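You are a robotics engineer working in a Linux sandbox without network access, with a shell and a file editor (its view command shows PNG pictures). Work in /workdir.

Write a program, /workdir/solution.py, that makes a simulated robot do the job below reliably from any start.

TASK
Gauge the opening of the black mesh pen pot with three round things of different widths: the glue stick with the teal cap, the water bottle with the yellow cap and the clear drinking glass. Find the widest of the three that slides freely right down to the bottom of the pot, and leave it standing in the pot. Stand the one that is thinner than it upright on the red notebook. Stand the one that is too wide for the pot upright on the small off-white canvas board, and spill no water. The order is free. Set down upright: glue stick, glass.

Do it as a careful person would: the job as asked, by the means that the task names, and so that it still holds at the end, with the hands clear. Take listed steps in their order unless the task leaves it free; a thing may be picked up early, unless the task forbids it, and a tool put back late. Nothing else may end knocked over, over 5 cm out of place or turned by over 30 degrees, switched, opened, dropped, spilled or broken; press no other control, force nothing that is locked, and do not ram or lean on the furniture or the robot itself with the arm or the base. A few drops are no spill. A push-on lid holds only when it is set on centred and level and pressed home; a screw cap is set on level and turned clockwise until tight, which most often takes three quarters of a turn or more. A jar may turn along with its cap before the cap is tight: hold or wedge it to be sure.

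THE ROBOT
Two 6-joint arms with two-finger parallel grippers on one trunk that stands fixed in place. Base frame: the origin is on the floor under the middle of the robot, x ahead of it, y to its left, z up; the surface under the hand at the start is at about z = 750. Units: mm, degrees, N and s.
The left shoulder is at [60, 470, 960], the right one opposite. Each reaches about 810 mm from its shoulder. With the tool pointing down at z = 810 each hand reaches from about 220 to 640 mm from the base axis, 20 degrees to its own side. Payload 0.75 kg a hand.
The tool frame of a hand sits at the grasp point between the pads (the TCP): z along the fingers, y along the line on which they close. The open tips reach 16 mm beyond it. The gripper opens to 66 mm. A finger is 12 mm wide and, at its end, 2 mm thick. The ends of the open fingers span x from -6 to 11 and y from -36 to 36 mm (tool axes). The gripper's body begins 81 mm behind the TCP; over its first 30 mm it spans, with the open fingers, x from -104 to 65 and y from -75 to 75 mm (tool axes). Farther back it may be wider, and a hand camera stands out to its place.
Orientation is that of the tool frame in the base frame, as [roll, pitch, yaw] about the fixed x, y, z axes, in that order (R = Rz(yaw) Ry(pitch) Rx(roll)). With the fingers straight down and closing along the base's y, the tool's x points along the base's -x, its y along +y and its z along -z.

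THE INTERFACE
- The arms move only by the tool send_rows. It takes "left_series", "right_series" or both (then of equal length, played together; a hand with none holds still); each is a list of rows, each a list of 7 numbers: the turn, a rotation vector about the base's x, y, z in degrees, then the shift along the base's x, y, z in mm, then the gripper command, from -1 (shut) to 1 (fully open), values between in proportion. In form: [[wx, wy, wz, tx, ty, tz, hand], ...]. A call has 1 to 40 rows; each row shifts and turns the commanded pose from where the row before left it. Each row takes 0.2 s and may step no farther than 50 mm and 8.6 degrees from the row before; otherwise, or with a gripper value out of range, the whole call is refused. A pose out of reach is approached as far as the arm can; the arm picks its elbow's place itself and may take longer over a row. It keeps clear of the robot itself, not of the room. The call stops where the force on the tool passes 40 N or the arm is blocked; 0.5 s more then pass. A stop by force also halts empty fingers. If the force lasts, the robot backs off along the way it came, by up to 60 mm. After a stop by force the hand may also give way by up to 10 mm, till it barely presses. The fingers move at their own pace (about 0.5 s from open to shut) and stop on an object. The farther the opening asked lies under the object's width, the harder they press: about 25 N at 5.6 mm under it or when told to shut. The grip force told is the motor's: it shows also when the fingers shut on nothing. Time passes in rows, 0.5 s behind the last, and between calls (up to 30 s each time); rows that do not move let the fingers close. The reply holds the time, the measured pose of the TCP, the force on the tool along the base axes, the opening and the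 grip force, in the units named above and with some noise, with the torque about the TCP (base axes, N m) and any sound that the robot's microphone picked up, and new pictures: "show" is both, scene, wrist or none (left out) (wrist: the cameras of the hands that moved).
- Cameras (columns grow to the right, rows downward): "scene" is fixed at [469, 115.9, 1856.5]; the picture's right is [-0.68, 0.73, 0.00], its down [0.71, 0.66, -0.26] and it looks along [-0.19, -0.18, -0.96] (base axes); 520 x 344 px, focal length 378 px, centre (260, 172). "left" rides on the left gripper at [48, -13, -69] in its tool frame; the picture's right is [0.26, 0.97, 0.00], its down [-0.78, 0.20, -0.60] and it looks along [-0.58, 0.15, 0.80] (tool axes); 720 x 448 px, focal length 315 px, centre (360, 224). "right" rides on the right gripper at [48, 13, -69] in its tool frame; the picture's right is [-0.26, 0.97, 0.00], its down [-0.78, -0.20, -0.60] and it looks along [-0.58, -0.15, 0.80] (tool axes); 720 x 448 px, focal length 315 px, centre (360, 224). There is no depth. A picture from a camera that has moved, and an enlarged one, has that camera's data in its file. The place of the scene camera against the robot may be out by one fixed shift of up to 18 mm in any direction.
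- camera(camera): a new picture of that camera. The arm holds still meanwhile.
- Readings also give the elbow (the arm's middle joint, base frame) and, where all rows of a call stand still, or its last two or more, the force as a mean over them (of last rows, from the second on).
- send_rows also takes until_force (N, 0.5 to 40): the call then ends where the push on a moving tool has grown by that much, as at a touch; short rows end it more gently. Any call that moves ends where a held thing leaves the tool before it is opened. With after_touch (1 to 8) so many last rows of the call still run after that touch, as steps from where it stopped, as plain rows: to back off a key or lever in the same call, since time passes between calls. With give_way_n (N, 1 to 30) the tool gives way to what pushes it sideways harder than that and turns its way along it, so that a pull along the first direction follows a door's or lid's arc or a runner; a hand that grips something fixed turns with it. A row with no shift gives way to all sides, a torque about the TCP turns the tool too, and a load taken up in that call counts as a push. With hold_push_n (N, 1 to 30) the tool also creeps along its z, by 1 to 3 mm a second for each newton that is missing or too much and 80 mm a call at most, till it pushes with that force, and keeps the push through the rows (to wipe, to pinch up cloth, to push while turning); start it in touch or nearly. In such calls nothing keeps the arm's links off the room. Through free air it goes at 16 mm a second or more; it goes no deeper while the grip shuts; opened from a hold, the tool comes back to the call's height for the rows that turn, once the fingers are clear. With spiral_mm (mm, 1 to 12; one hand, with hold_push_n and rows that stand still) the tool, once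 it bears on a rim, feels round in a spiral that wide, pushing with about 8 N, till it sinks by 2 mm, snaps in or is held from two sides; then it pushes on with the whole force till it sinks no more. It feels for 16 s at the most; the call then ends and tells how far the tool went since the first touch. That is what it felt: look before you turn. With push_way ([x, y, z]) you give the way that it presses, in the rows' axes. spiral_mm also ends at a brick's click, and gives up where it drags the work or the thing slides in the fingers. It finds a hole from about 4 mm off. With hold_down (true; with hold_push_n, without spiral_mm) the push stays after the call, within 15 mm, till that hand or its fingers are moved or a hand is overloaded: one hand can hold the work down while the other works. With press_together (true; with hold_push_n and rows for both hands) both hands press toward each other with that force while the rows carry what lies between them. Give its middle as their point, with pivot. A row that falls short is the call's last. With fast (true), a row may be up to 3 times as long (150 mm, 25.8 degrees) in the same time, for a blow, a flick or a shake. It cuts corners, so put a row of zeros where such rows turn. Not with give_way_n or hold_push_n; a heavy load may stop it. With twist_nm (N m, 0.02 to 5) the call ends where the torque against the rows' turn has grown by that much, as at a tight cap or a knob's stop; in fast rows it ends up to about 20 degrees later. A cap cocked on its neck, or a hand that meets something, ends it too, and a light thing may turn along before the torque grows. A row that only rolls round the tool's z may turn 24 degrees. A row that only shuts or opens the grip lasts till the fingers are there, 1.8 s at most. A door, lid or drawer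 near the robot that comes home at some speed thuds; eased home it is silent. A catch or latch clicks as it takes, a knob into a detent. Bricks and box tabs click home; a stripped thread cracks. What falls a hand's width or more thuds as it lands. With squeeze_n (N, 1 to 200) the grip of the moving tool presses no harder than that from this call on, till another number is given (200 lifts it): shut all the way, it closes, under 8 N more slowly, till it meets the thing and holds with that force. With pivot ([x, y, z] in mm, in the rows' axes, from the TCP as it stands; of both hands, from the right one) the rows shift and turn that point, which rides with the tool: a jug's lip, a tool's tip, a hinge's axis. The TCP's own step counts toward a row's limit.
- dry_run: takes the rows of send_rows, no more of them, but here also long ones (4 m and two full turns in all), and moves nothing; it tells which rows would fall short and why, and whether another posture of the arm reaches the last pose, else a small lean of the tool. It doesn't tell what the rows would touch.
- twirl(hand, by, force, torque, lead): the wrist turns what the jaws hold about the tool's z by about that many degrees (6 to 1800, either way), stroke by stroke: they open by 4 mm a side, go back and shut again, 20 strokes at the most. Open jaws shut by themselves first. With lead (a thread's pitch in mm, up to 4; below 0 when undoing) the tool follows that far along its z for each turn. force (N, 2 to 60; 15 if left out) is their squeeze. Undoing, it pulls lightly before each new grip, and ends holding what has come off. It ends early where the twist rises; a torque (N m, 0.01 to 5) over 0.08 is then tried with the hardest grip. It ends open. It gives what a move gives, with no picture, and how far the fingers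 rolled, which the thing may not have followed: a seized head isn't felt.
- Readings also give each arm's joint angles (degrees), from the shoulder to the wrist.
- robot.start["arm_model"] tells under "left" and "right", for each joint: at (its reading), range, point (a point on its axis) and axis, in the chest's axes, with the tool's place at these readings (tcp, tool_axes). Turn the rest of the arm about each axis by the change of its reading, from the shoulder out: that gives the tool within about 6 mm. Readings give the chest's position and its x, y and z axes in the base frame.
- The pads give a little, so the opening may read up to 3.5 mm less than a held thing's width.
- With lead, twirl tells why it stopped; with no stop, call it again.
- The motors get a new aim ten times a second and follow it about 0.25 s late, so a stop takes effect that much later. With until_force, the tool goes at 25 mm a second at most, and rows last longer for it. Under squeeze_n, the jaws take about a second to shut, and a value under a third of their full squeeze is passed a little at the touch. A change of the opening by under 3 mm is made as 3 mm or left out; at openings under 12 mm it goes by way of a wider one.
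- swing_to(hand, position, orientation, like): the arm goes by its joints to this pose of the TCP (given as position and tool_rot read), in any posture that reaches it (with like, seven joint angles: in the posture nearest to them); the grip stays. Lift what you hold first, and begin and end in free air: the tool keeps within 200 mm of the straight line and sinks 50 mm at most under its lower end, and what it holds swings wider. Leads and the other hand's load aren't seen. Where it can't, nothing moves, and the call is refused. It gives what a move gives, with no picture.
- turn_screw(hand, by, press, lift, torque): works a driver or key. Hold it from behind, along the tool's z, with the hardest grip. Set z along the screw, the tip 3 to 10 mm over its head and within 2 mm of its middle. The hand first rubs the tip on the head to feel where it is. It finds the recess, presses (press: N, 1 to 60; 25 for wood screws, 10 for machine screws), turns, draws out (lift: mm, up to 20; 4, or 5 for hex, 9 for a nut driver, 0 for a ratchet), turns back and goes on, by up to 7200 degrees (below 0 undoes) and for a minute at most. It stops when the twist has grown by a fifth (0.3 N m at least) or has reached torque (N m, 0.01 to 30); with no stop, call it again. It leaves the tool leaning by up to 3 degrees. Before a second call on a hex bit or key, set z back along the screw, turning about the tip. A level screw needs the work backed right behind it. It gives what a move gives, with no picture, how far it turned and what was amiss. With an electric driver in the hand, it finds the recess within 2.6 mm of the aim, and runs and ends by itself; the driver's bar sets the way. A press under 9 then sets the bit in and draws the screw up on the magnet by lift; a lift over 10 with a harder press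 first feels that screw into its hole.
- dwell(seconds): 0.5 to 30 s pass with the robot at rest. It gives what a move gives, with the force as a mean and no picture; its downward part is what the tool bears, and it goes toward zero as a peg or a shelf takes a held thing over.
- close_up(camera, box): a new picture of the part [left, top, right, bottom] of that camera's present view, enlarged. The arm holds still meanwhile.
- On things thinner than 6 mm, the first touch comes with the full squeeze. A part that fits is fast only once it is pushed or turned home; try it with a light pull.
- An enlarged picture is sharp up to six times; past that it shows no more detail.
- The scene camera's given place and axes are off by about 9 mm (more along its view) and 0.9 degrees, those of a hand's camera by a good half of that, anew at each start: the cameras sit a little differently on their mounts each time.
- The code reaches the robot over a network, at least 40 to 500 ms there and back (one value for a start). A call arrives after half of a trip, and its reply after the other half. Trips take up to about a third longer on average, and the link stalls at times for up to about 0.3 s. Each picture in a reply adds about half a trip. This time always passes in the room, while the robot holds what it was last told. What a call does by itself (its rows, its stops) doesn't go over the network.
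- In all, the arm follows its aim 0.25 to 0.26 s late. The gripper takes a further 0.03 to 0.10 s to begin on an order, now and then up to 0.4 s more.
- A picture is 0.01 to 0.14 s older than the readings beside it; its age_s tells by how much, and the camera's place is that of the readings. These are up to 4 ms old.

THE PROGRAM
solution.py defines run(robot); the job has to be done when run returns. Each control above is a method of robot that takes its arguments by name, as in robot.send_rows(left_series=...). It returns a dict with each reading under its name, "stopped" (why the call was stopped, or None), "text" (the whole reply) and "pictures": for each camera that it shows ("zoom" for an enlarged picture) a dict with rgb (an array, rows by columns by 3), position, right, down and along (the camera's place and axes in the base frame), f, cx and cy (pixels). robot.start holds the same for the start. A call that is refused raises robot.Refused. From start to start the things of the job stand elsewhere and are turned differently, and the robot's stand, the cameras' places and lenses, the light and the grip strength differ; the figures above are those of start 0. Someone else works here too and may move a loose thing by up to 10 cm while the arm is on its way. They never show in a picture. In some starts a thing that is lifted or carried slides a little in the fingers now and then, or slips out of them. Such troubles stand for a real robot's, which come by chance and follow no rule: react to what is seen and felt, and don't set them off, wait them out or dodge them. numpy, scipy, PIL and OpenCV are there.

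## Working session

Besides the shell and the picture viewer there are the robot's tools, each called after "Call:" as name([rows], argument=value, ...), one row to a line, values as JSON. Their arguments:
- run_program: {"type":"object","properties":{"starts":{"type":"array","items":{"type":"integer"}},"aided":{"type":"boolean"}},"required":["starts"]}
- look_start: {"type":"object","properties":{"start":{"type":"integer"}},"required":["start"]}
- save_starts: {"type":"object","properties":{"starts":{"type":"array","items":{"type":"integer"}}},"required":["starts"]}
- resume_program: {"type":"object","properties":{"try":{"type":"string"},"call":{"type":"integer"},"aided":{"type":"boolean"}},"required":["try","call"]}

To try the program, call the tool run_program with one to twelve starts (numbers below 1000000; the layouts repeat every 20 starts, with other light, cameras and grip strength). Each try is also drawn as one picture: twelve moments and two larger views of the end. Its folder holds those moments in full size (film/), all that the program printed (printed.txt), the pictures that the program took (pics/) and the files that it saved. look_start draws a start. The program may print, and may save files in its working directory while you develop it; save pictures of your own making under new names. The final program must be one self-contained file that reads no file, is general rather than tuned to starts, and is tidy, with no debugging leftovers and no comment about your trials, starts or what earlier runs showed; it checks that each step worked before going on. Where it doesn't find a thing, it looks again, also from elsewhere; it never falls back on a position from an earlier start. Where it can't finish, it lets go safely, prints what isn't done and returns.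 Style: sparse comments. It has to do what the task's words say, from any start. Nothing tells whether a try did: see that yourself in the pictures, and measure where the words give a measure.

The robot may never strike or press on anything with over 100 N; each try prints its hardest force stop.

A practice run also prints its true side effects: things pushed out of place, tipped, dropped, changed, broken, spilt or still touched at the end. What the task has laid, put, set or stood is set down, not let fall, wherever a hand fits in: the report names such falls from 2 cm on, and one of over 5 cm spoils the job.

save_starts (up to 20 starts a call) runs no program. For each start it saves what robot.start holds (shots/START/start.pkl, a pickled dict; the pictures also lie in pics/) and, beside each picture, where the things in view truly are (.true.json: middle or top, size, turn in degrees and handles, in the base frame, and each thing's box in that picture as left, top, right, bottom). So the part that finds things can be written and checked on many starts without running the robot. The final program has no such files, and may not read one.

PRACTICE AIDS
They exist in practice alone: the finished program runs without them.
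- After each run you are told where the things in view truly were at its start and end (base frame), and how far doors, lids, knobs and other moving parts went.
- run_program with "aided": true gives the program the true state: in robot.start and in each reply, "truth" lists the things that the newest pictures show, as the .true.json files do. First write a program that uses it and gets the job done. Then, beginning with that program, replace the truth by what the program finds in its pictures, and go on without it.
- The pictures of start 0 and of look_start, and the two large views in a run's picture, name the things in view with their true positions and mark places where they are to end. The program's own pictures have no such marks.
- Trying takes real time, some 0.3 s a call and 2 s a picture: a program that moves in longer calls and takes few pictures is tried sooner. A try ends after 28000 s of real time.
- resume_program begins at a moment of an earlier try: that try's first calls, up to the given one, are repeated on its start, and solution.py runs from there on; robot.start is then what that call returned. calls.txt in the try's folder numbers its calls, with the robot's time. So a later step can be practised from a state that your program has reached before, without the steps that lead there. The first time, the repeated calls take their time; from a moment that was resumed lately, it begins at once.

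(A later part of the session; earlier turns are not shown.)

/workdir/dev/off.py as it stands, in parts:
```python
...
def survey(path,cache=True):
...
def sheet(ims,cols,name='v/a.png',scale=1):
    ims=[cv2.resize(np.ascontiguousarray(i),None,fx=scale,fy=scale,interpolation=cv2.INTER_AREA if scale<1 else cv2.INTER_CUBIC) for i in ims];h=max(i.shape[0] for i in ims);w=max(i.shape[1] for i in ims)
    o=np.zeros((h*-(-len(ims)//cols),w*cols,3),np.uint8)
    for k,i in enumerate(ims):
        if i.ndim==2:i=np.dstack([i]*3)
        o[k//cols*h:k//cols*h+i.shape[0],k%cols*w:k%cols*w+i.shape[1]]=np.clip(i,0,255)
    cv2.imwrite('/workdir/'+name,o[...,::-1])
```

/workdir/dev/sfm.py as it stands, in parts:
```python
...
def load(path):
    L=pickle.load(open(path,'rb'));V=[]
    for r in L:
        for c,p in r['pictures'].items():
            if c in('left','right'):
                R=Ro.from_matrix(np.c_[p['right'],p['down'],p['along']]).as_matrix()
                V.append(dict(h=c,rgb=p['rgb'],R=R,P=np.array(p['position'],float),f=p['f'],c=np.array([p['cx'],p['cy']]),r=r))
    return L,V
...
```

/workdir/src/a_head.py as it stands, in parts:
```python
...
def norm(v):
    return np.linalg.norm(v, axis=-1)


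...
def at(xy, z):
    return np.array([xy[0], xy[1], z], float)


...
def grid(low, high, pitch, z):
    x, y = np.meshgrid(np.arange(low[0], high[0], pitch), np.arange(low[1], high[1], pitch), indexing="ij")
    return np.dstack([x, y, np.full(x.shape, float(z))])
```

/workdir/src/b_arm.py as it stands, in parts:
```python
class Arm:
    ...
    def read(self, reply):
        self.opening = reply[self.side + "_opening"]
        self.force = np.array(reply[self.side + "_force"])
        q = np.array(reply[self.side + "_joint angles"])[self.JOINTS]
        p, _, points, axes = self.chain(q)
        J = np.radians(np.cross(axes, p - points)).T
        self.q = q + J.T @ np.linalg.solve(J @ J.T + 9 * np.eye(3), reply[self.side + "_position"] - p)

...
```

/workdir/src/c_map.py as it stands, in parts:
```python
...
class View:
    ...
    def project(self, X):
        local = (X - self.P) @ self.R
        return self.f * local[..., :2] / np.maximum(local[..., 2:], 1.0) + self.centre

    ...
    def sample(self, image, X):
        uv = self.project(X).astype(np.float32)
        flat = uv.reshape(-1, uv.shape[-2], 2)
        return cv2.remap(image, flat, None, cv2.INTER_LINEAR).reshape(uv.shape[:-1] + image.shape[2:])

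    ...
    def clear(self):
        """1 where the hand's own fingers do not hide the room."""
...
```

```bash
cd /workdir && ls -la . src dev runs | head -100 && cat src/a_head.py src/b_arm.py
```

```text
.:
total 64
drwxr-xr-x  9 agent agent  4096 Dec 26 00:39 .
drwxr-xr-x 22 root  root   4096 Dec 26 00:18 ..
-rw-r--r--  1 agent agent  1749 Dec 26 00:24 camerr.py
drwxr-xr-x  2 agent agent  4096 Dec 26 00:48 dev
drwxr-xr-x  2 agent agent  4096 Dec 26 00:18 pics
drwxr-xr-x 18 agent agent  4096 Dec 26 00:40 runs
drwxr-xr-x 22 agent agent  4096 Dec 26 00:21 shots
-rw-r--r--  1 agent agent 17605 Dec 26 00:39 solution.py
drwxr-xr-x  2 agent agent  4096 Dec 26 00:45 src
drwxr-xr-x  3 agent agent  4096 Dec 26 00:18 start0
-rw-r--r--  1 agent agent  1033 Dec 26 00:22 tab.py
drwxr-xr-x  2 agent agent  4096 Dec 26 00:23 v

dev:
total 64
drwxr-xr-x 2 agent agent 4096 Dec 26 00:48 .
drwxr-xr-x 9 agent agent 4096 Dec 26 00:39 ..
-rw-r--r-- 1 agent agent 1853 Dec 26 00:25 e1.py
-rw-r--r-- 1 agent agent  801 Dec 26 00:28 e2.py
-rw-r--r-- 1 agent agent 1685 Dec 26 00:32 e3.py
-rw-r--r-- 1 agent agent 2119 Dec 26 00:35 e3b.py
-rw-r--r-- 1 agent agent  931 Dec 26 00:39 e4.py
-rw-r--r-- 1 agent agent 1837 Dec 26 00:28 fitm.py
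-rw-r--r-- 1 agent agent 1584 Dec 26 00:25 kin.py
-rw-r--r-- 1 agent agent  464 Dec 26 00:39 log.py
-rw-r--r-- 1 agent agent 1618 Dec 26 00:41 off.py
-rw-r--r-- 1 agent agent 5217 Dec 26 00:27 sfm.py
-rw-r--r-- 1 agent agent  569 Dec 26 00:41 t1.py
-rw-r--r-- 1 agent agent  557 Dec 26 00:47 t2.py
-rw-r--r-- 1 agent agent 1513 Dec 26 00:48 t3.py

runs:
total 72
drwxr-xr-x 18 agent agent 4096 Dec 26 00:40 .
drwxr-xr-x  9 agent agent 4096 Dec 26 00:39 ..
drwxr-xr-x  4 agent agent 4096 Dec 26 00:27 002_start0
drwxr-xr-x  4 agent agent 4096 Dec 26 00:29 003_start6
drwxr-xr-x  4 agent agent 4096 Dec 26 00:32 004_start6
drwxr-xr-x  4 agent agent 4096 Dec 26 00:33 005_start0
drwxr-xr-x  4 agent agent 4096 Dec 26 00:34 006_start0
drwxr-xr-x  4 agent agent 4096 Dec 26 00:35 007_start0
drwxr-xr-x  4 agent agent 4096 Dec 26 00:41 008_start1
drwxr-xr-x  4 agent agent 4096 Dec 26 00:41 008_start10
drwxr-xr-x  4 agent agent 4096 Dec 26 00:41 008_start14
drwxr-xr-x  4 agent agent 4096 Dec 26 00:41 008_start17
drwxr-xr-x  4 agent agent 4096 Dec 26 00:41 008_start2
drwxr-xr-x  4 agent agent 4096 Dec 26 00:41 008_start3
drwxr-xr-x  4 agent agent 4096 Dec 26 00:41 008_start6
drwxr-xr-x  4 agent agent 4096 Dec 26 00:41 008_start7
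drwxr-xr-x  4 agent agent 4096 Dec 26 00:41 008_start8
drwxr-xr-x  4 agent agent 4096 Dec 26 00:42 008_start9

src:
total 32
drwxr-xr-x 2 agent agent  4096 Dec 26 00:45 .
drwxr-xr-x 9 agent agent  4096 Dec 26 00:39 ..
-rw-r--r-- 1 agent agent  1751 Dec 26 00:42 a_head.py
-rw-r--r-- 1 agent agent  5324 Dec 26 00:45 b_arm.py
-rw-r--r-- 1 agent agent 10359 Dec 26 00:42 c_map.py
"""Gauge the pen pot: bottle into the pot, glue stick onto the notebook, glass onto the canvas board.

The hand cameras first map the desk, which also calibrates both arms. Units: mm, degrees, N.
"""
from functools import cached_property

import cv2
import numpy as np
from scipy import ndimage, optimize
from scipy.spatial import distance
from scipy.spatial.transform import Rotation

DESK = 750.0
UP = np.array([0.0, 0.0, 1.0])
JAWS = 66.0
SIDES = {"left": 1, "right": -1}


class Trouble(Exception):
    """A step did not work."""


def rot(vector):
    return cv2.Rodrigues(np.radians(np.asarray(vector, float)))[0]


def rotvec(matrix):
    return Rotation.from_matrix(matrix).as_rotvec(degrees=True)


def norm(v):
    return np.linalg.norm(v, axis=-1)


def unit(v):
    return v / np.maximum(norm(v), 1e-9)[..., None]


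def at(xy, z):
    return np.array([xy[0], xy[1], z], float)


def heading(azimuth):
    return np.array([np.cos(np.radians(azimuth)), np.sin(np.radians(azimuth))])


def bearing(v):
    return np.degrees(np.arctan2(v[1], v[0]))


def turn_between(a, b, axis):
    a, b = a - axis * (a @ axis), b - axis * (b @ axis)
    return np.degrees(np.arctan2(np.cross(a, b) @ axis, a @ b))


def tool(azimuth, tilt=0.0):
    """Fingers down, then raised by tilt toward the azimuth; the jaws close across it."""
    return rot([0, 0, azimuth]) @ rot([0, -tilt, 0]) @ np.diag([-1.0, 1.0, -1.0])


def skew(v):
    return np.cross(np.eye(3), v[..., None, :])


def blur(image, sigma):
    return cv2.GaussianBlur(image, (0, 0), sigma)


def grid(low, high, pitch, z):
    x, y = np.meshgrid(np.arange(low[0], high[0], pitch), np.arange(low[1], high[1], pitch), indexing="ij")
    return np.dstack([x, y, np.full(x.shape, float(z))])


class Arm:
    """Kinematics of one arm, with the errors between its readings and its true pose."""

    JOINTS = [0, 1, 3, 4, 5, 6]
    # Joint offsets, sag of shoulder, elbow and wrist, base shift, camera turn, camera shift.
    SPREAD = np.array([0.8, 0.4, 0.4, 2.5, 2, 2.5] + [0.2, 0.2, 0.4] + [0.4] * 3 + [0.5] * 3 + [7.0] * 3)

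    def __init__(self, side, start):
        model = start["arm_model"][side]
        chest, origin = np.array(start["chest axes"]).T, np.array(start["chest position"])
        self.side, self.sign = side, SIDES[side]
        self.range = np.array(model["range"])[self.JOINTS]
        self.points = np.array(model["point"])[self.JOINTS] @ chest.T + origin
        self.axes = unit(np.array(model["axis"])[self.JOINTS] @ chest.T)
        self.tcp = chest @ model["tcp"] + origin
        self.frame = Rotation.from_matrix(chest @ np.array(model["tool_axes"]).T).as_matrix()
        self.tcp, self.frame, self.points, self.axes = self.chain(-np.array(model["at"])[self.JOINTS])
        self.shoulder = self.points[1]
        self.error = np.zeros(len(self.SPREAD))
        self.grip = 1.0
        self.read(start)
        p, R = self.chain(self.q)[:2]
        picture = start["pictures"][side]
        self.mount = R.T @ (picture["position"] - p), R.T @ camera_axes(picture)

    def read(self, reply):
        self.opening = reply[self.side + "_opening"]
        self.force = np.array(reply[self.side + "_force"])
        q = np.array(reply[self.side + "_joint angles"])[self.JOINTS]
        p, _, points, axes = self.chain(q)
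        J = np.radians(np.cross(axes, p - points)).T
        self.q = q + J.T @ np.linalg.solve(J @ J.T + 9 * np.eye(3), reply[self.side + "_position"] - p)

    def chain(self, q):
        R, t, points, axes = np.eye(3), np.zeros(3), [], []
        for point, axis, angle in zip(self.points, self.axes, q):
            points.append(R @ point + t)
            axes.append(R @ axis)
            R = R @ rot(axis * angle)
            t = points[-1] - R @ point
        return R @ self.tcp + t, R @ self.frame, np.array(points), np.array(axes)

    def offsets(self, q, error):
        p, _, points, axes = self.chain(q)
        lever = -np.cross(axes, (p + points[4]) / 2 - points)[:, 2]
        offsets = error[:6].copy()
        offsets[[1, 2, 4]] += error[6:9] * lever[[1, 2, 4]] / [400, 300, 100]
        return offsets

    def pose(self, q=None, error=None):
        q = self.q if q is None else q
        error = self.error if error is None else error
        p, R = self.chain(q + self.offsets(q, error))[:2]
        return p + error[9:12], R

    def lens(self, error=None):
        error = self.error if error is None else error
        return self.mount[0] + error[15:18], rot(error[12:15]) @ self.mount[1]

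    def camera(self, q=None, error=None):
        p, R = self.pose(q, error)
        place, axes = self.lens(error)
        return p + R @ place, R @ axes

    def solve(self, p, R, bend=1):
        """Joint readings for a true pose, with the wrist bent down (1) or up (-1); None if out of reach."""
        shoulder, elbow, wrist = self.points[[1, 2, 4]]
        a = self.axes
        goal = p - self.error[9:12] + R @ self.frame.T @ (wrist - self.tcp) - shoulder
        upper, fore = elbow - shoulder, wrist - elbow
        cosine = (goal @ goal - upper @ upper - fore @ fore) / (2 * norm(upper) * norm(fore))
        if abs(cosine) > 0.94:
            return None
        q = np.zeros(6)
        q[0] = turn_between(np.cross(a[1], UP), goal, a[0])
        q[2] = np.degrees(np.arccos(cosine)) - turn_between(upper, fore, a[2])
        q[1] = turn_between(upper + rot(a[2] * q[2]) @ fore, rot(-a[0] * q[0]) @ goal, a[1])
        rest = (rot(a[0] * q[0]) @ rot(a[1] * q[1]) @ rot(a[2] * q[2])).T @ R @ self.frame.T
        hinge = bend * unit(np.cross(a[3], rest @ a[5] * np.sign(a[3] @ a[5])))
        q[3] = turn_between(a[4], hinge, a[3])
        q[4] = turn_between(a[5], rest @ a[5], hinge)
        q[5] = turn_between(a[4], (rot(a[3] * q[3]) @ rot(a[4] * q[4])).T @ rest @ a[4], a[5])
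        q -= self.offsets(q, self.error)
        inside = np.all((q > self.range[:, 0] + 4) & (q < self.range[:, 1] - 4))
        return q if inside and bend * q[4] > 12 else None

    def rows(self, path, count, grip=None):
        """Rows along a path of joint readings, easing in and out."""
        path, lengths = np.array(path), self.lengths(path)
        share = np.linspace(0, 1, count + 1)
        if count > 3:
            share = (1 - np.cos(np.pi * share)) / 2
        marks = np.r_[0, np.cumsum(lengths + 1e-6)]
        joints = np.array([np.interp(share * marks[-1], marks, column) for column in path.T]).T
        poses = [self.chain(q)[:2] for q in joints]
        return [[float(x) for x in (*rotvec(B @ A.T), *(b - a), self.grip)]
                for (a, A), (b, B) in zip(poses, poses[1:])]

    def lengths(self, path):
        """Length of each leg, with a degree of turn counted as 5 mm."""
        lengths = []
        for a, b in zip(path, path[1:]):
            poses = [self.chain(a + (b - a) * t)[:2] for t in np.linspace(0, 1, 5)]
            lengths.append(4 * max(max(norm(q - p), 5 * norm(rotvec(Q @ P.T)))
                                   for (p, P), (q, Q) in zip(poses, poses[1:])))
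        return np.array(lengths)
```

```bash
cd /workdir && cat src/c_map.py && cat dev/log.py dev/off.py dev/e4.py dev/t3.py
```

```text
def camera_axes(picture):
    return Rotation.from_matrix(np.c_[picture["right"], picture["down"], picture["along"]]).as_matrix()


class View:
    """A hand camera's picture and the best known pose of that camera."""

    FINGER = np.array([[x, y, z] for z, xs, ys in ((18, (-7, 8), (-1, 4)), (-55, (-26, 33), (-1, 34)))
                       for x in xs for y in ys], float)

    def __init__(self, picture, arm):
        self.rgb, self.f = picture["rgb"], picture["f"]
        self.centre = np.array([picture["cx"], picture["cy"]]) - 0.5
        self.arm, self.q, self.opening = arm, arm.q.copy(), arm.opening
        self.P, self.R = arm.camera()

    def project(self, X):
        local = (X - self.P) @ self.R
        return self.f * local[..., :2] / np.maximum(local[..., 2:], 1.0) + self.centre

    def cast(self, uv, z):
        ray = np.concatenate([(uv - self.centre) / self.f, np.ones(uv.shape[:-1] + (1,))], -1) @ self.R.T
        return self.P + ray * ((z - self.P[2]) / np.minimum(ray[..., 2:], -0.05))

    def sample(self, image, X):
        uv = self.project(X).astype(np.float32)
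        flat = uv.reshape(-1, uv.shape[-2], 2)
        return cv2.remap(image, flat, None, cv2.INTER_LINEAR).reshape(uv.shape[:-1] + image.shape[2:])

    @cached_property
    def clear(self):
        """1 where the hand's own fingers do not hide the room."""
        place, axes = self.arm.lens()
        mask = np.ones(self.rgb.shape[:2], np.uint8)
        for side in (1, -1):
            local = ((self.FINGER + [0, self.opening / 2, 0]) * [1, side, 1] - place) @ axes
            uv = self.f * local[:, :2] / np.maximum(local[:, 2:], 3.0) + self.centre
            cv2.fillConvexPoly(mask, cv2.convexHull(uv.astype(np.int32)), 0)
        return cv2.erode(mask, np.ones((5, 5)), borderValue=0).astype(np.float32)

    @cached_property
    def shade(self):
        grey = cv2.cvtColor(self.rgb, cv2.COLOR_RGB2GRAY).astype(np.float32)
        return np.log(blur(grey, 0.6) + 12)

    @cached_property
    def features(self):
        """Pixels, descriptors and sizes of the desk's features, found in a view from straight above."""
        pitch = np.clip((self.P[2] - DESK) / 300, 0.9, 1.3)
        X = grid((150, -750), (900, 750), pitch, DESK)
        near = (norm(X - self.P) < 3 * (self.P[2] - DESK)) & ((X - self.P) @ self.R[:, 2] > 50)
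        inside = self.sample(np.ones_like(self.shade), X) * near
        plan = self.sample(self.shade, X) * near
        detail = (plan - inside * blur(plan, 14) / np.maximum(blur(inside, 14), 1e-3))
        image = (128 + 110 * np.tanh(4 * detail)).astype(np.uint8)
        sift = cv2.SIFT_create(4000, contrastThreshold=0.015)
        keys = sift.detect(image, cv2.erode((inside > 0.99).astype(np.uint8), np.ones((9, 9))))
        keys = list({k.pt: cv2.KeyPoint(*k.pt, k.size, 0, k.response, k.octave) for k in keys}.values())
        if len(keys) < 12:
            return np.zeros((0, 2)), np.zeros((0, 128), np.float32), np.zeros(0)
        keys, words = sift.compute(image, keys)
        spots = X[0, 0] + pitch * np.array([(k.pt[1] - 0.25, k.pt[0] - 0.25, 0) for k in keys])
        sizes = pitch * np.array([k.size for k in keys])
        return self.project(spots), np.sqrt(words / np.maximum(words.sum(1, keepdims=True), 1)), sizes


def match(a, b):
    """Pairs of features that show the same spot of the desk in two views."""
    (ua, wa, sa), (ub, wb, sb) = a.features, b.features
    if min(len(ua), len(ub)) < 12:
        return []
    xa, xb = a.cast(ua, DESK)[:, :2], b.cast(ub, DESK)[:, :2]
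    likeness = wa @ wb.T * (distance.cdist(xa, xb) < 110)
    i, j = np.arange(len(ua)), likeness.argmax(1)
    best, mutual = likeness[i, j], likeness.argmax(0)[j] == i
    likeness[i, j] = 0
    good = mutual & (best > 0.85) & (1 - best < 0.7 * (1 - likeness.max(1)))
    good &= (abs(np.log(sa / sb[j])) < 0.4) & (norm(ua - ub[j]) > 3)
    i, j = i[good], j[good]
    if len(i) < 15:
        return []
    inliers = cv2.findHomography(xa[i], xb[j], cv2.RANSAC, 3.0)[1]
    if inliers is None or inliers.sum() < 15:
        return []
    return np.c_[i, j][inliers.ravel() > 0]


def reprojection(X, P, R, f, seen):
    """Pixel errors, with their derivatives by the camera's pose and by the points."""
    offset = X - P
    local = np.einsum("nji,nj->ni", R, offset)
    depth = np.maximum(local[:, 2:], 20.0)
    D = np.concatenate([np.eye(2) * np.ones((len(X), 1, 1)), -(local[:, :2] / depth)[..., None]], 2)
    by_point = D * (f / depth)[..., None] @ R.transpose(0, 2, 1)
    by_pose = np.concatenate([np.radians(by_point @ skew(offset)), -by_point], 2)
    return f * local[:, :2] / depth - seen, by_pose, by_point


def pose_gap(a, b):
    return np.r_[rotvec(a[1] @ b[1].T), a[0] - b[0]]


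class DeskMap:
    """Feature points of the desk, adjusted together with the views and the arms' errors."""

    PLAY = np.array([0.2] * 3 + [0.8] * 3)

    def __init__(self, views, arms):
        self.views, self.arms = views, arms
        tracks = self.tracks()
        if len(tracks) < 80:
            raise Trouble("the cameras see too little of the desk")
        self.owner = np.array([k for k, track in enumerate(tracks) for _ in track])
        self.seer = np.array([v for track in tracks for v, _ in track])
        self.uv = np.array([views[v].features[0][i] for track in tracks for v, i in track])
        self.words = np.array([views[v].features[1][i] for track in tracks for v, i in track])
        self.X = np.array([np.mean([views[v].cast(views[v].features[0][i], DESK) for v, i in track], 0)
                           for track in tracks])
        for step in range(25):
            misses = self.adjust(max(1.0, 30 * 0.7 ** step))
        self.words, self.spots = self.words[misses < 1.5], self.X[self.owner[misses < 1.5]]

    def tracks(self):
        parent = {}

        def root(x):
            while parent.setdefault(x, x) != x:
                x = parent[x]
            return x

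        for a, view in enumerate(self.views):
            for b in range(a):
                for i, j in match(view, self.views[b]):
                    parent[root((a, i))] = root((b, j))
        groups = {}
        for x in list(parent):
            groups.setdefault(root(x), []).append(x)
        return [g for g in groups.values() if len({v for v, _ in g}) == len(g) > 2]

    def adjust(self, scale):
        views, seer, owner = self.views, self.seer, self.owner
        n, m, k = len(views), len(self.X), len(Arm.SPREAD)
        P, R, centre = (np.array([getattr(v, name) for v in views])[seer] for name in ("P", "R", "centre"))
        f = np.array([[v.f] for v in views])[seer]
        miss, by_pose, by_point = reprojection(self.X[owner], P, R, f, self.uv - centre)
        weight = (4 / (1 + (norm(miss) / scale) ** 2))[:, None, None]
        pose_t, point_t = weight * by_pose.transpose(0, 2, 1), weight * by_point.transpose(0, 2, 1)
        B, b = np.tile(np.eye(3) * 1e-4, (m, 1, 1)), np.zeros((m, 3))
        np.add.at(B, owner, point_t @ by_point)
        np.add.at(b, owner, -(point_t @ miss[..., None])[..., 0])
        height = self.X[:, 2] - DESK
        flat = 0.25 / (1 + (height / max(1.5, scale)) ** 2) ** 2
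        B[:, 2, 2] += flat
        b[:, 2] -= flat * height
        W = np.zeros((n, m, 6, 3))
        W[seer, owner] = pose_t @ by_point
        inverse = np.linalg.inv(B)
        Y, W = (x.transpose(0, 2, 1, 3).reshape(6 * n, 3 * m) for x in (W @ inverse, W))
        H, g = np.zeros((6 * n + 2 * k,) * 2), np.zeros(6 * n + 2 * k)
        H[:6 * n, :6 * n], g[:6 * n] = -Y @ W.T, -Y @ b.ravel()
        slots = {arm: slice(6 * n + k * i, 6 * n + k * (i + 1)) for i, arm in enumerate(self.arms)}
        for i, view in enumerate(views):
            own, mine, arm = slice(6 * i, 6 * i + 6), seer == i, view.arm
            H[own, own] += (pose_t[mine] @ by_pose[mine]).sum(0)
            g[own] -= (pose_t[mine] @ miss[mine][..., None]).sum(0)[:, 0]
            model = arm.camera(view.q)
            J = np.zeros((6, len(g)))
            J[:, own] = np.eye(6)
            J[:, slots[arm]] = -10 * np.array(
                [pose_gap(arm.camera(view.q, arm.error + 0.1 * e), model) for e in np.eye(k)]).T
            J, gap = J / self.PLAY[:, None], pose_gap((view.P, view.R), model) / self.PLAY
            trust = 1 / (1 + gap @ gap / 16)
            H += trust * J.T @ J
            g -= trust * J.T @ gap
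        for arm, slot in slots.items():
            H[slot, slot] += np.diag(Arm.SPREAD ** -2)
            g[slot] -= arm.error / Arm.SPREAD ** 2
        step = np.linalg.solve(H, g)
        self.X += (inverse @ (b - (W.T @ step[:6 * n]).reshape(m, 3))[..., None])[..., 0]
        for view, change in zip(views, step[:6 * n].reshape(n, 6)):
            view.P, view.R = view.P + change[3:], rot(change[:3]) @ view.R
        for arm, slot in slots.items():
            arm.error = arm.error + step[slot]
        return norm(miss)

    def register(self, view):
        """Refine a later view's pose against the map; returns how many points agree."""
        uv, words, _ = view.features
        expected = view.project(self.spots)
        shown = np.flatnonzero(np.all((expected > -30) & (expected < np.add(view.rgb.shape[1::-1], 30)), 1))
        if min(len(shown), len(uv)) < 12:
            return 0
        likeness = words @ self.words[shown].T
        for axis in (0, 1):
            likeness[abs(uv[:, axis, None] - expected[shown, axis]) > 0.1 * view.f] = 0
        good = likeness.max(1) > 0.92
        X, seen = self.spots[shown[likeness.argmax(1)[good]]], uv[good] - view.centre
        if len(X) < 12:
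            return 0
        model, (P, R), slack = (view.P, view.R), (view.P, view.R), 3 * self.PLAY
        for step in range(20):
            miss, J, _ = reprojection(X, P, np.tile(R, (len(X), 1, 1)), view.f, seen)
            weighted = J.transpose(0, 2, 1) / ((1 + (norm(miss) / max(1.5, 15 * 0.7 ** step)) ** 2) ** 2)[:, None, None]
            change = -np.linalg.solve((weighted @ J).sum(0) + np.diag(slack ** -2),
                                      (weighted @ miss[..., None]).sum(0)[:, 0] + pose_gap((P, R), model) / slack ** 2)
            P, R = P + change[3:], rot(change[:3]) @ R
        agree = int((norm(miss) < 2).sum())
        if agree < 12:
            return 0
        view.P, view.R = P, R
        return agree




import pickle as _pickle, time as _time
class _Spy:
    def __init__(s,r):s.r=r;s.start=r.start;s.Refused=r.Refused;s.log=[('start',{},r.start)]
    def __getattr__(s,n):
        f=getattr(s.r,n)
        def g(**k):
            r=f(**k);s.log.append((n,k,r));return r
        return g
_run=run
def run(robot):
    np.set_printoptions(precision=1,suppress=True,linewidth=170)
    s=_Spy(robot)
    try:_run(s)
    finally:_pickle.dump(s.log,open('log.pkl','wb'))
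import sys,glob,pickle,time,os
import numpy as np
SRC=''.join(open(f).read() for f in sorted(glob.glob('/workdir/src/*.py')))
exec(compile(SRC,'SRC','exec'),globals())
np.set_printoptions(precision=1,suppress=True,linewidth=170)
def survey(path,cache=True):
    L=pickle.load(open(path+'/log.pkl','rb'));st=L[0][2]
    arms={s:Arm(s,st) for s in SIDES};V=[]
    for n,k,r in L[1:]:
        if 'left_position' in r:
            for a in arms.values():a.read(r)
        for c,p in r['pictures'].items():
            if c in arms and len(V)<16:V.append(View(p,arms[c]))
    f=path+'/map.pkl'
    if cache and os.path.exists(f):
        d=pickle.load(open(f,'rb'));M=DeskMap.__new__(DeskMap);M.words,M.spots=d['w'],d['s'];M.views=V;M.arms=list(arms.values())
        for v,(P,R) in zip(V,d['v']):v.P,v.R=P,R
        for s in arms:arms[s].error=d[s]
    else:
        M=DeskMap(V,list(arms.values()))
        pickle.dump(dict(w=M.words,s=M.spots,v=[(v.P,v.R) for v in V],**{s:arms[s].error for s in arms}),open(f,'wb'))
    T={t['name']:np.array(t['centre']) for t in st.get('truth',[])}
    return L,arms,V,M,T
def sheet(ims,cols,name='v/a.png',scale=1):
    ims=[cv2.resize(np.ascontiguousarray(i),None,fx=scale,fy=scale,interpolation=cv2.INTER_AREA if scale<1 else cv2.INTER_CUBIC) for i in ims];h=max(i.shape[0] for i in ims);w=max(i.shape[1] for i in ims)
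    o=np.zeros((h*-(-len(ims)//cols),w*cols,3),np.uint8)
    for k,i in enumerate(ims):
        if i.ndim==2:i=np.dstack([i]*3)
        o[k//cols*h:k//cols*h+i.shape[0],k%cols*w:k%cols*w+i.shape[1]]=np.clip(i,0,255)
    cv2.imwrite('/workdir/'+name,o[...,::-1])
TOUR=[(290,400,1090,0,0),(400,430,1080,-80,15),(420,270,1070,-115,30),(370,200,1080,-55,0),(320,50,1090,-35,10),(270,130,1080,-5,-12),(380,160,1070,55,-10),(350,330,1060,30,35)]
def run(robot):
    arms=[Arm(s,robot.start) for s in SIDES]
    for a in arms:print(a.solve(*a.chain(a.q)[:2])-a.q)
    for i in range(8):
        paths={}
        for a,k in zip(arms,(i,[0,7,6,5,1,2,3,4][i] if 0 else [0,4,5,7,1,2,3,6][i])):
            x,y,z,az,ti=TOUR[k];q=a.solve(np.array([x,y*a.sign,z]),tool(az*a.sign,ti));paths[a]=[a.q,q]
        n=int(max(a.lengths(p).sum() for a,p in paths.items())*1.6/38)+2
        rows={a.side+'_series':a.rows(p,n)+[[0]*6+[1]] for a,p in paths.items()}
        for s in range(0,n+1,40):
            r=robot.send_rows(**{k:v[s:s+40] for k,v in rows.items()},show='wrist' if s+40>n else 'none')
        for a in arms:a.read(r)
        print(i,n,r['time'],r['stopped'],[(a.q-p[1]) for a,p in paths.items()])
exec(open('/workdir/dev/off.py').read())
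def ring_maps(view,X,radius,sig=1.3):
    dist=norm(view.P-X[X.shape[0]//2,X.shape[1]//2])
    plan=blur(view.sample(view.shade,X),sig);ok=view.sample(view.clear,X)*(norm(X-view.P)<2.2*(view.P[2]-X[0,0,2]))
    xx,yy,xy=(cv2.Sobel(plan,cv2.CV_32F,*o,ksize=3)/4 for o in((0,2),(2,0),(1,1)))
    a,b=xx-yy,2*xy;g=ok/(np.hypot(a,b)+.015);s=-np.tanh((xx+yy)/.005)
    d=grid((-45,-45),(46,46),1,0);r=norm(d);k=np.exp(-(r-radius)**2/2/.8**2);k/=k.sum();th=np.arctan2(d[...,1],d[...,0])
    F=lambda i,w:cv2.filter2D(i.astype(np.float32),-1,w.astype(np.float32),borderType=cv2.BORDER_CONSTANT)
    signed=-(F(a*g,k*np.cos(2*th))+F(b*g,k*np.sin(2*th)));uns=-(F(a*g*s,k*np.cos(2*th))+F(b*g*s,k*np.sin(2*th)))
    return signed,uns,F(ok,k)
if __name__=='__main__':
  for p in sorted(glob.glob('runs/008_*')):
    L,arms,V,M,T=survey(p)
    for n,z,pol in(('pen pot',847,1),('brush water glass',841,-1)):
        X=grid((170,-420),(680,340),1,z);S=[ring_maps(v,X,38.5) for v in V];sg,un,w=np.sum(S,0);o=p[9:]+' '+n[:3]
        for nm,sc in(('sg',pol*sg/(w+1.5)),('un',un/(w+1.5))):
            pk=np.argwhere((sc==ndimage.maximum_filter(sc,41)));pk=pk[np.argsort(-sc[tuple(pk.T)])][:3]
            o+=' |'+nm
            for i,j in pk:
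                c=X[i,j,:2];who=[k[:3] for k in T if norm(T[k][:2]-c)<15 and k!='lid']
                o+=' %s:%.2f'%(who[0] if who else '?',sc[i,j])
                if who==[n[:3]] and nm=='sg':o+=str(c-T[n][:2])+'w%.0f'%w[i,j]
        print(o)
```

View /workdir/runs/008_start1/film.png

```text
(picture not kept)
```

```bash
cd /workdir && cat > dev/v1.py <<'E'
exec(open('/workdir/dev/off.py').read())
L,arms,V,M,T=survey(sys.argv[1])
print(T)
sheet([v.rgb for v in V],4,scale=.62)
E
python3 dev/v1.py runs/008_start1
```

```text
{'glue stick': array([402., 141., 798.]), 'notebook': array([462., 358., 756.]), 'water bottle': array([388., -14., 856.]), 'pen pot': array([512.,  24., 799.]), 'brush water glass': array([ 511., -241.,  796.]), 'small canvas board': array([ 463., -389.,  751.]), 'lid': array([388., -14., 960.]), 'white eraser': array([ 630., -305.,  756.]), 'clear ruler': array([665., -71., 764.]), 'short yellow pencil': array([676., -51., 768.]), 'green soft lead pencil': array([ 595., -450.,  754.])}
```

View /workdir/v/a.png

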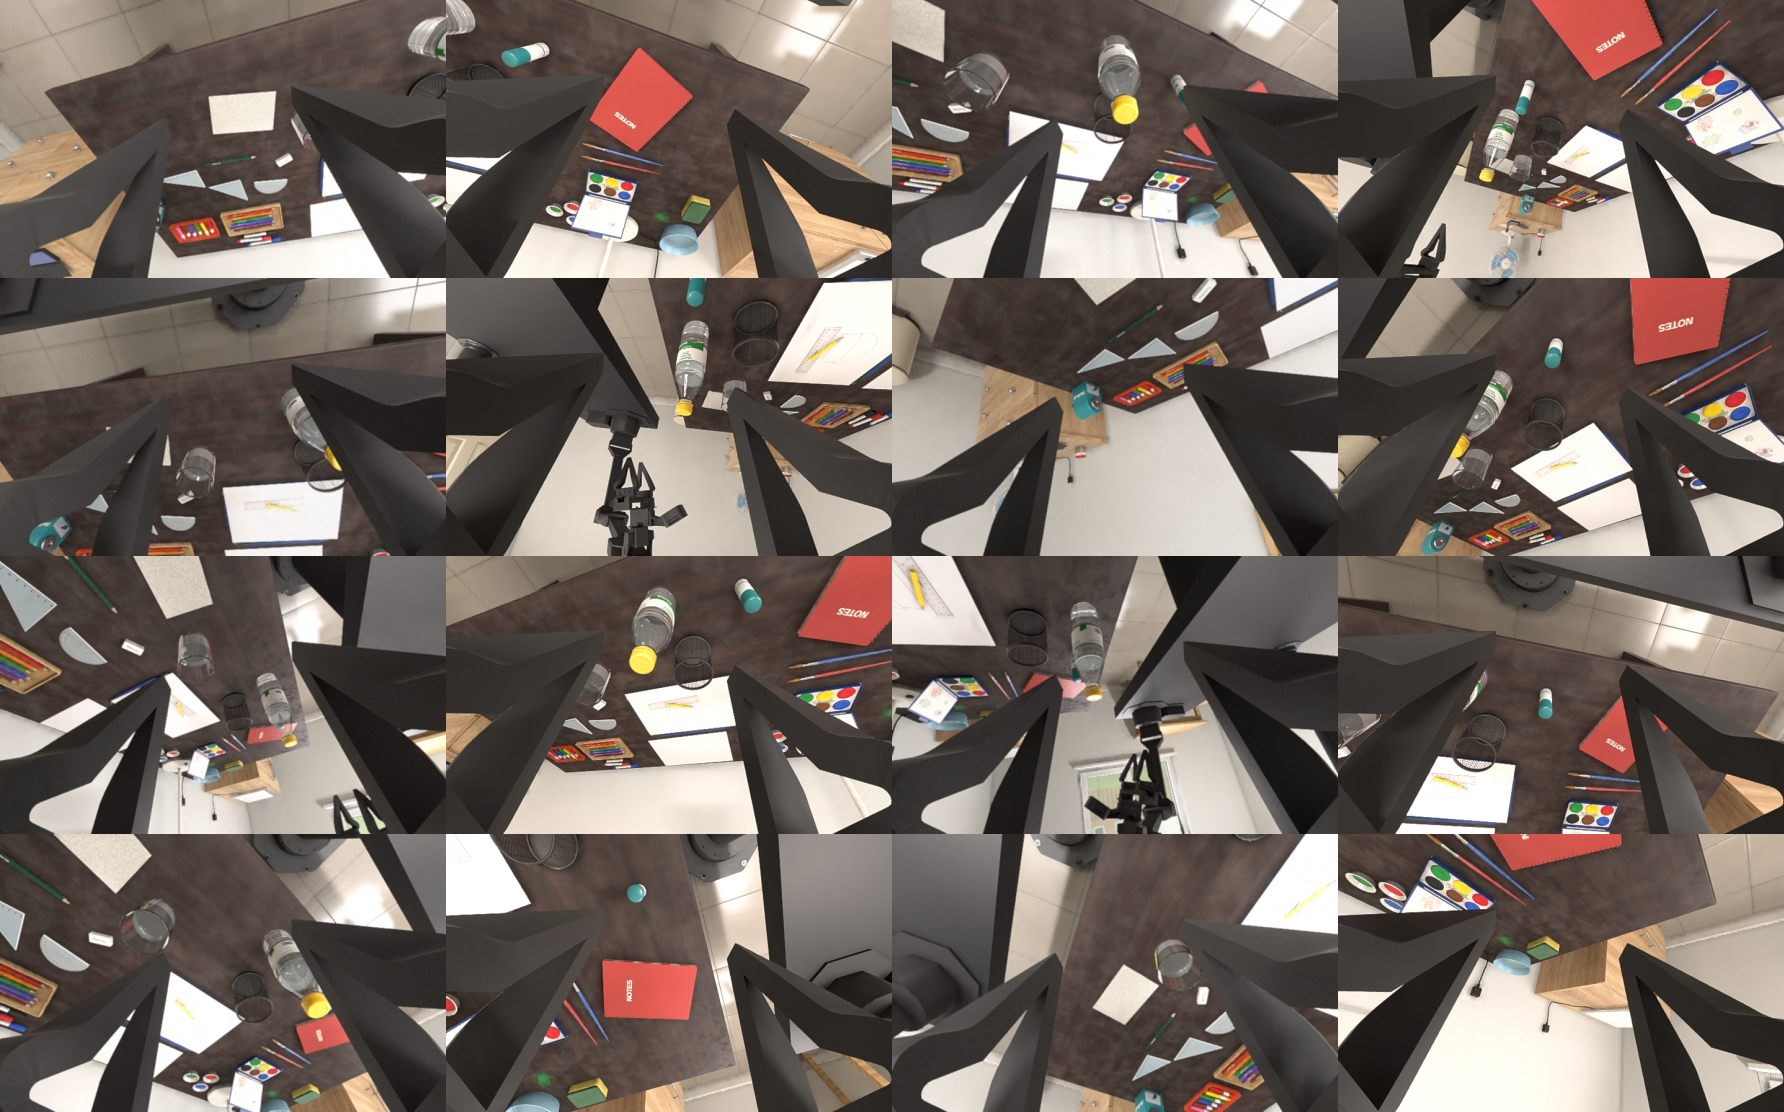

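```bash
cd /workdir && cat > dev/t4.py <<'E'
exec(open('/workdir/dev/off.py').read())
import json
S={}
for p in sorted(glob.glob('runs/008_*')):
    L,arms,V,M,T=survey(p)
    for n,off in(('lid',[0,0,0]),('glue stick',[0,0,36]),('glue stick',[0,0,-25]),('notebook',[0,0,7]),('small canvas board',[0,0,2]),('small canvas board',[0,110,0])):
        if n not in T:continue
        for v in V:
            X=T[n]+off;uv=v.project(X).astype(int)
            if 8<uv[0]<712 and 8<uv[1]<440 and v.clear[uv[1],uv[0]] and norm(v.P-X)<550 and (X-v.P)@v.R[:,2]>50:
                c=np.median(v.rgb[uv[1]-2:uv[1]+3,uv[0]-2:uv[0]+3].reshape(-1,3),0).astype(np.uint8)
                S.setdefault(n+str(off),[]).append(np.r_[c,cv2.cvtColor(c[None,None],cv2.COLOR_RGB2HSV)[0,0]])
for k,s in S.items():print(k,len(s),*np.percentile(s,[3,15,50,85,97],axis=0).astype(int).T)
print(arms['left'].range.T)
for s in range(20):
    T={}
    for f in glob.glob(f'shots/{s}/pics/*.true.json'):
        d=json.load(open(f));d=d if isinstance(d,list) else d.get('things',d)
        for t in d:T[t['name']]=np.array(t['centre'][:2])
    g=lambda n,y:'%4d'%norm(T[n]-[60,y]) if n in T else '   ?'
    print(s,'stickL',g('glue stick',470),'nbL',g('notebook',470),'glassR',g('brush water glass',-470),'boardR',g('small canvas board',-470),'bottle L/R',g('water bottle',470),g('water bottle',-470),'pot L/R',g('pen pot',470),g('pen pot',-470))
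E
python3 dev/t4.py
```

```text
lid[0, 0, 0] 58 [170 206 236 251 255] [136 165 194 215 240] [ 38  44  61  82 159] [20 22 23 24 27] [ 69 168 189 203 208] [170 206 236 251 255]
glue stick[0, 0, 36] 69 [27 48 68 80 88] [ 65 107 140 158 175] [ 59 109 140 159 177] [87 88 90 91 91] [115 126 133 147 159] [ 65 111 142 160 177]
glue stick[0, 0, -25] 68 [ 63  85 184 238 255] [ 94 121 186 236 254] [ 84 108 177 231 253] [14 19 30 88 91] [  3   9  19 103 136] [ 96 122 188 238 255]
notebook[0, 0, 7] 37 [169 177 195 219 234] [70 74 81 95 99] [66 69 74 87 93] [1 1 2 2 2] [140 149 156 160 163] [169 177 195 219 234]
small canvas board[0, 0, 2] 28 [179 196 215 243 252] [174 191 208 238 247] [163 174 194 220 236] [13 18 21 27 43] [ 8 16 20 30 40] [179 196 215 243 252]
small canvas board[0, 110, 0] 48 [51 61 70 82 93] [43 51 62 72 81] [38 44 58 67 73] [ 6  8  9 11 14] [27 40 54 64 73] [51 61 70 82 93]
[[-175. -104.    2. -175. -105. -175.]
 [ 175.   70.  178.  175.  126.  175.]]
0 stickL  604 nbL  427 glassR  421 boardR  320 bottle L/R  841  554 pot L/R  643  533
1 stickL  474 nbL  417 glassR  505 boardR  411 bottle L/R  584  561 pot L/R  634  669
2 stickL  471 nbL  293 glassR  491 boardR  315 bottle L/R  668  566 pot L/R  514  672
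3 stickL  474 nbL  380 glassR  476 boardR  319 bottle L/R  637  536 pot L/R  561  671
4 stickL  489 nbL  357 glassR  474 boardR  316 bottle L/R  587  521 pot L/R  624  641
5 stickL  549 nbL  386 glassR  473 boardR  436 bottle L/R  775  540 pot L/R  635  630
6 stickL  364 nbL  281 glassR  467 boardR  396 bottle L/R  594  515 pot L/R  506  679
7 stickL  601 nbL  329 glassR  460 boardR  331 bottle L/R  717  569 pot L/R  590  587
8 stickL  510 nbL  305 glassR  416 boardR  316 bottle L/R  554  509 pot L/R  455  745
9 stickL  563 nbL  339 glassR  364 boardR  290 bottle L/R  564  571 pot L/R  495  686
10 stickL  531 nbL  355 glassR  336 boardR  265 bottle L/R  801  412 pot L/R  574  522
11 stickL  561 nbL  379 glassR  373 boardR  350 bottle L/R  545  578 pot L/R  456  734
12 stickL  474 nbL  361 glassR  360 boardR  348 bottle L/R  818  476 pot L/R  597  589
13 stickL  465 nbL  328 glassR  472 boardR  371 bottle L/R  704  499 pot L/R  582  673
14 stickL  482 nbL  463 glassR  520 boardR  408 bottle L/R  773  552 pot L/R  604  644
15 stickL  582 nbL  381 glassR  440 boardR  420 bottle L/R  615  575 pot L/R  478  654
16 stickL  641 nbL  395 glassR  411 boardR  338 bottle L/R  666  524 pot L/R  544  632
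17 stickL  516 nbL  326 glassR  475 boardR  370 bottle L/R  654  574 pot L/R  542  710
18 stickL  432 nbL  302 glassR  480 boardR  358 bottle L/R  577  517 pot L/R  477  608
19 stickL  457 nbL  369 glassR  460 boardR  291 bottle L/R  671  486 pot L/R  566  618
```

```bash
cd /workdir && cat > dev/v2.py <<'E'
exec(open('/workdir/dev/off.py').read())
ims=[]
for p in sorted(glob.glob('runs/008_*'))[:8]:
    L,arms,V,M,T=survey(p)
    for n,z in(('pen pot',848),('brush water glass',842)):
        c=at(T[n],z);X=grid(c[:2]-75,c[:2]+75,.7,z)
        ok=[v for v in V if v.sample(v.clear,X).mean()>.85 and (c-v.P)@v.R[:,2]>50]
        ok.sort(key=lambda v:norm(v.P-c))
        for v in ok[:2]:
            ims.append(255*(v.sample(v.rgb,X)/255)**.65)
sheet(ims,8)
E
python3 dev/v2.py
```

```text
(no output)
```

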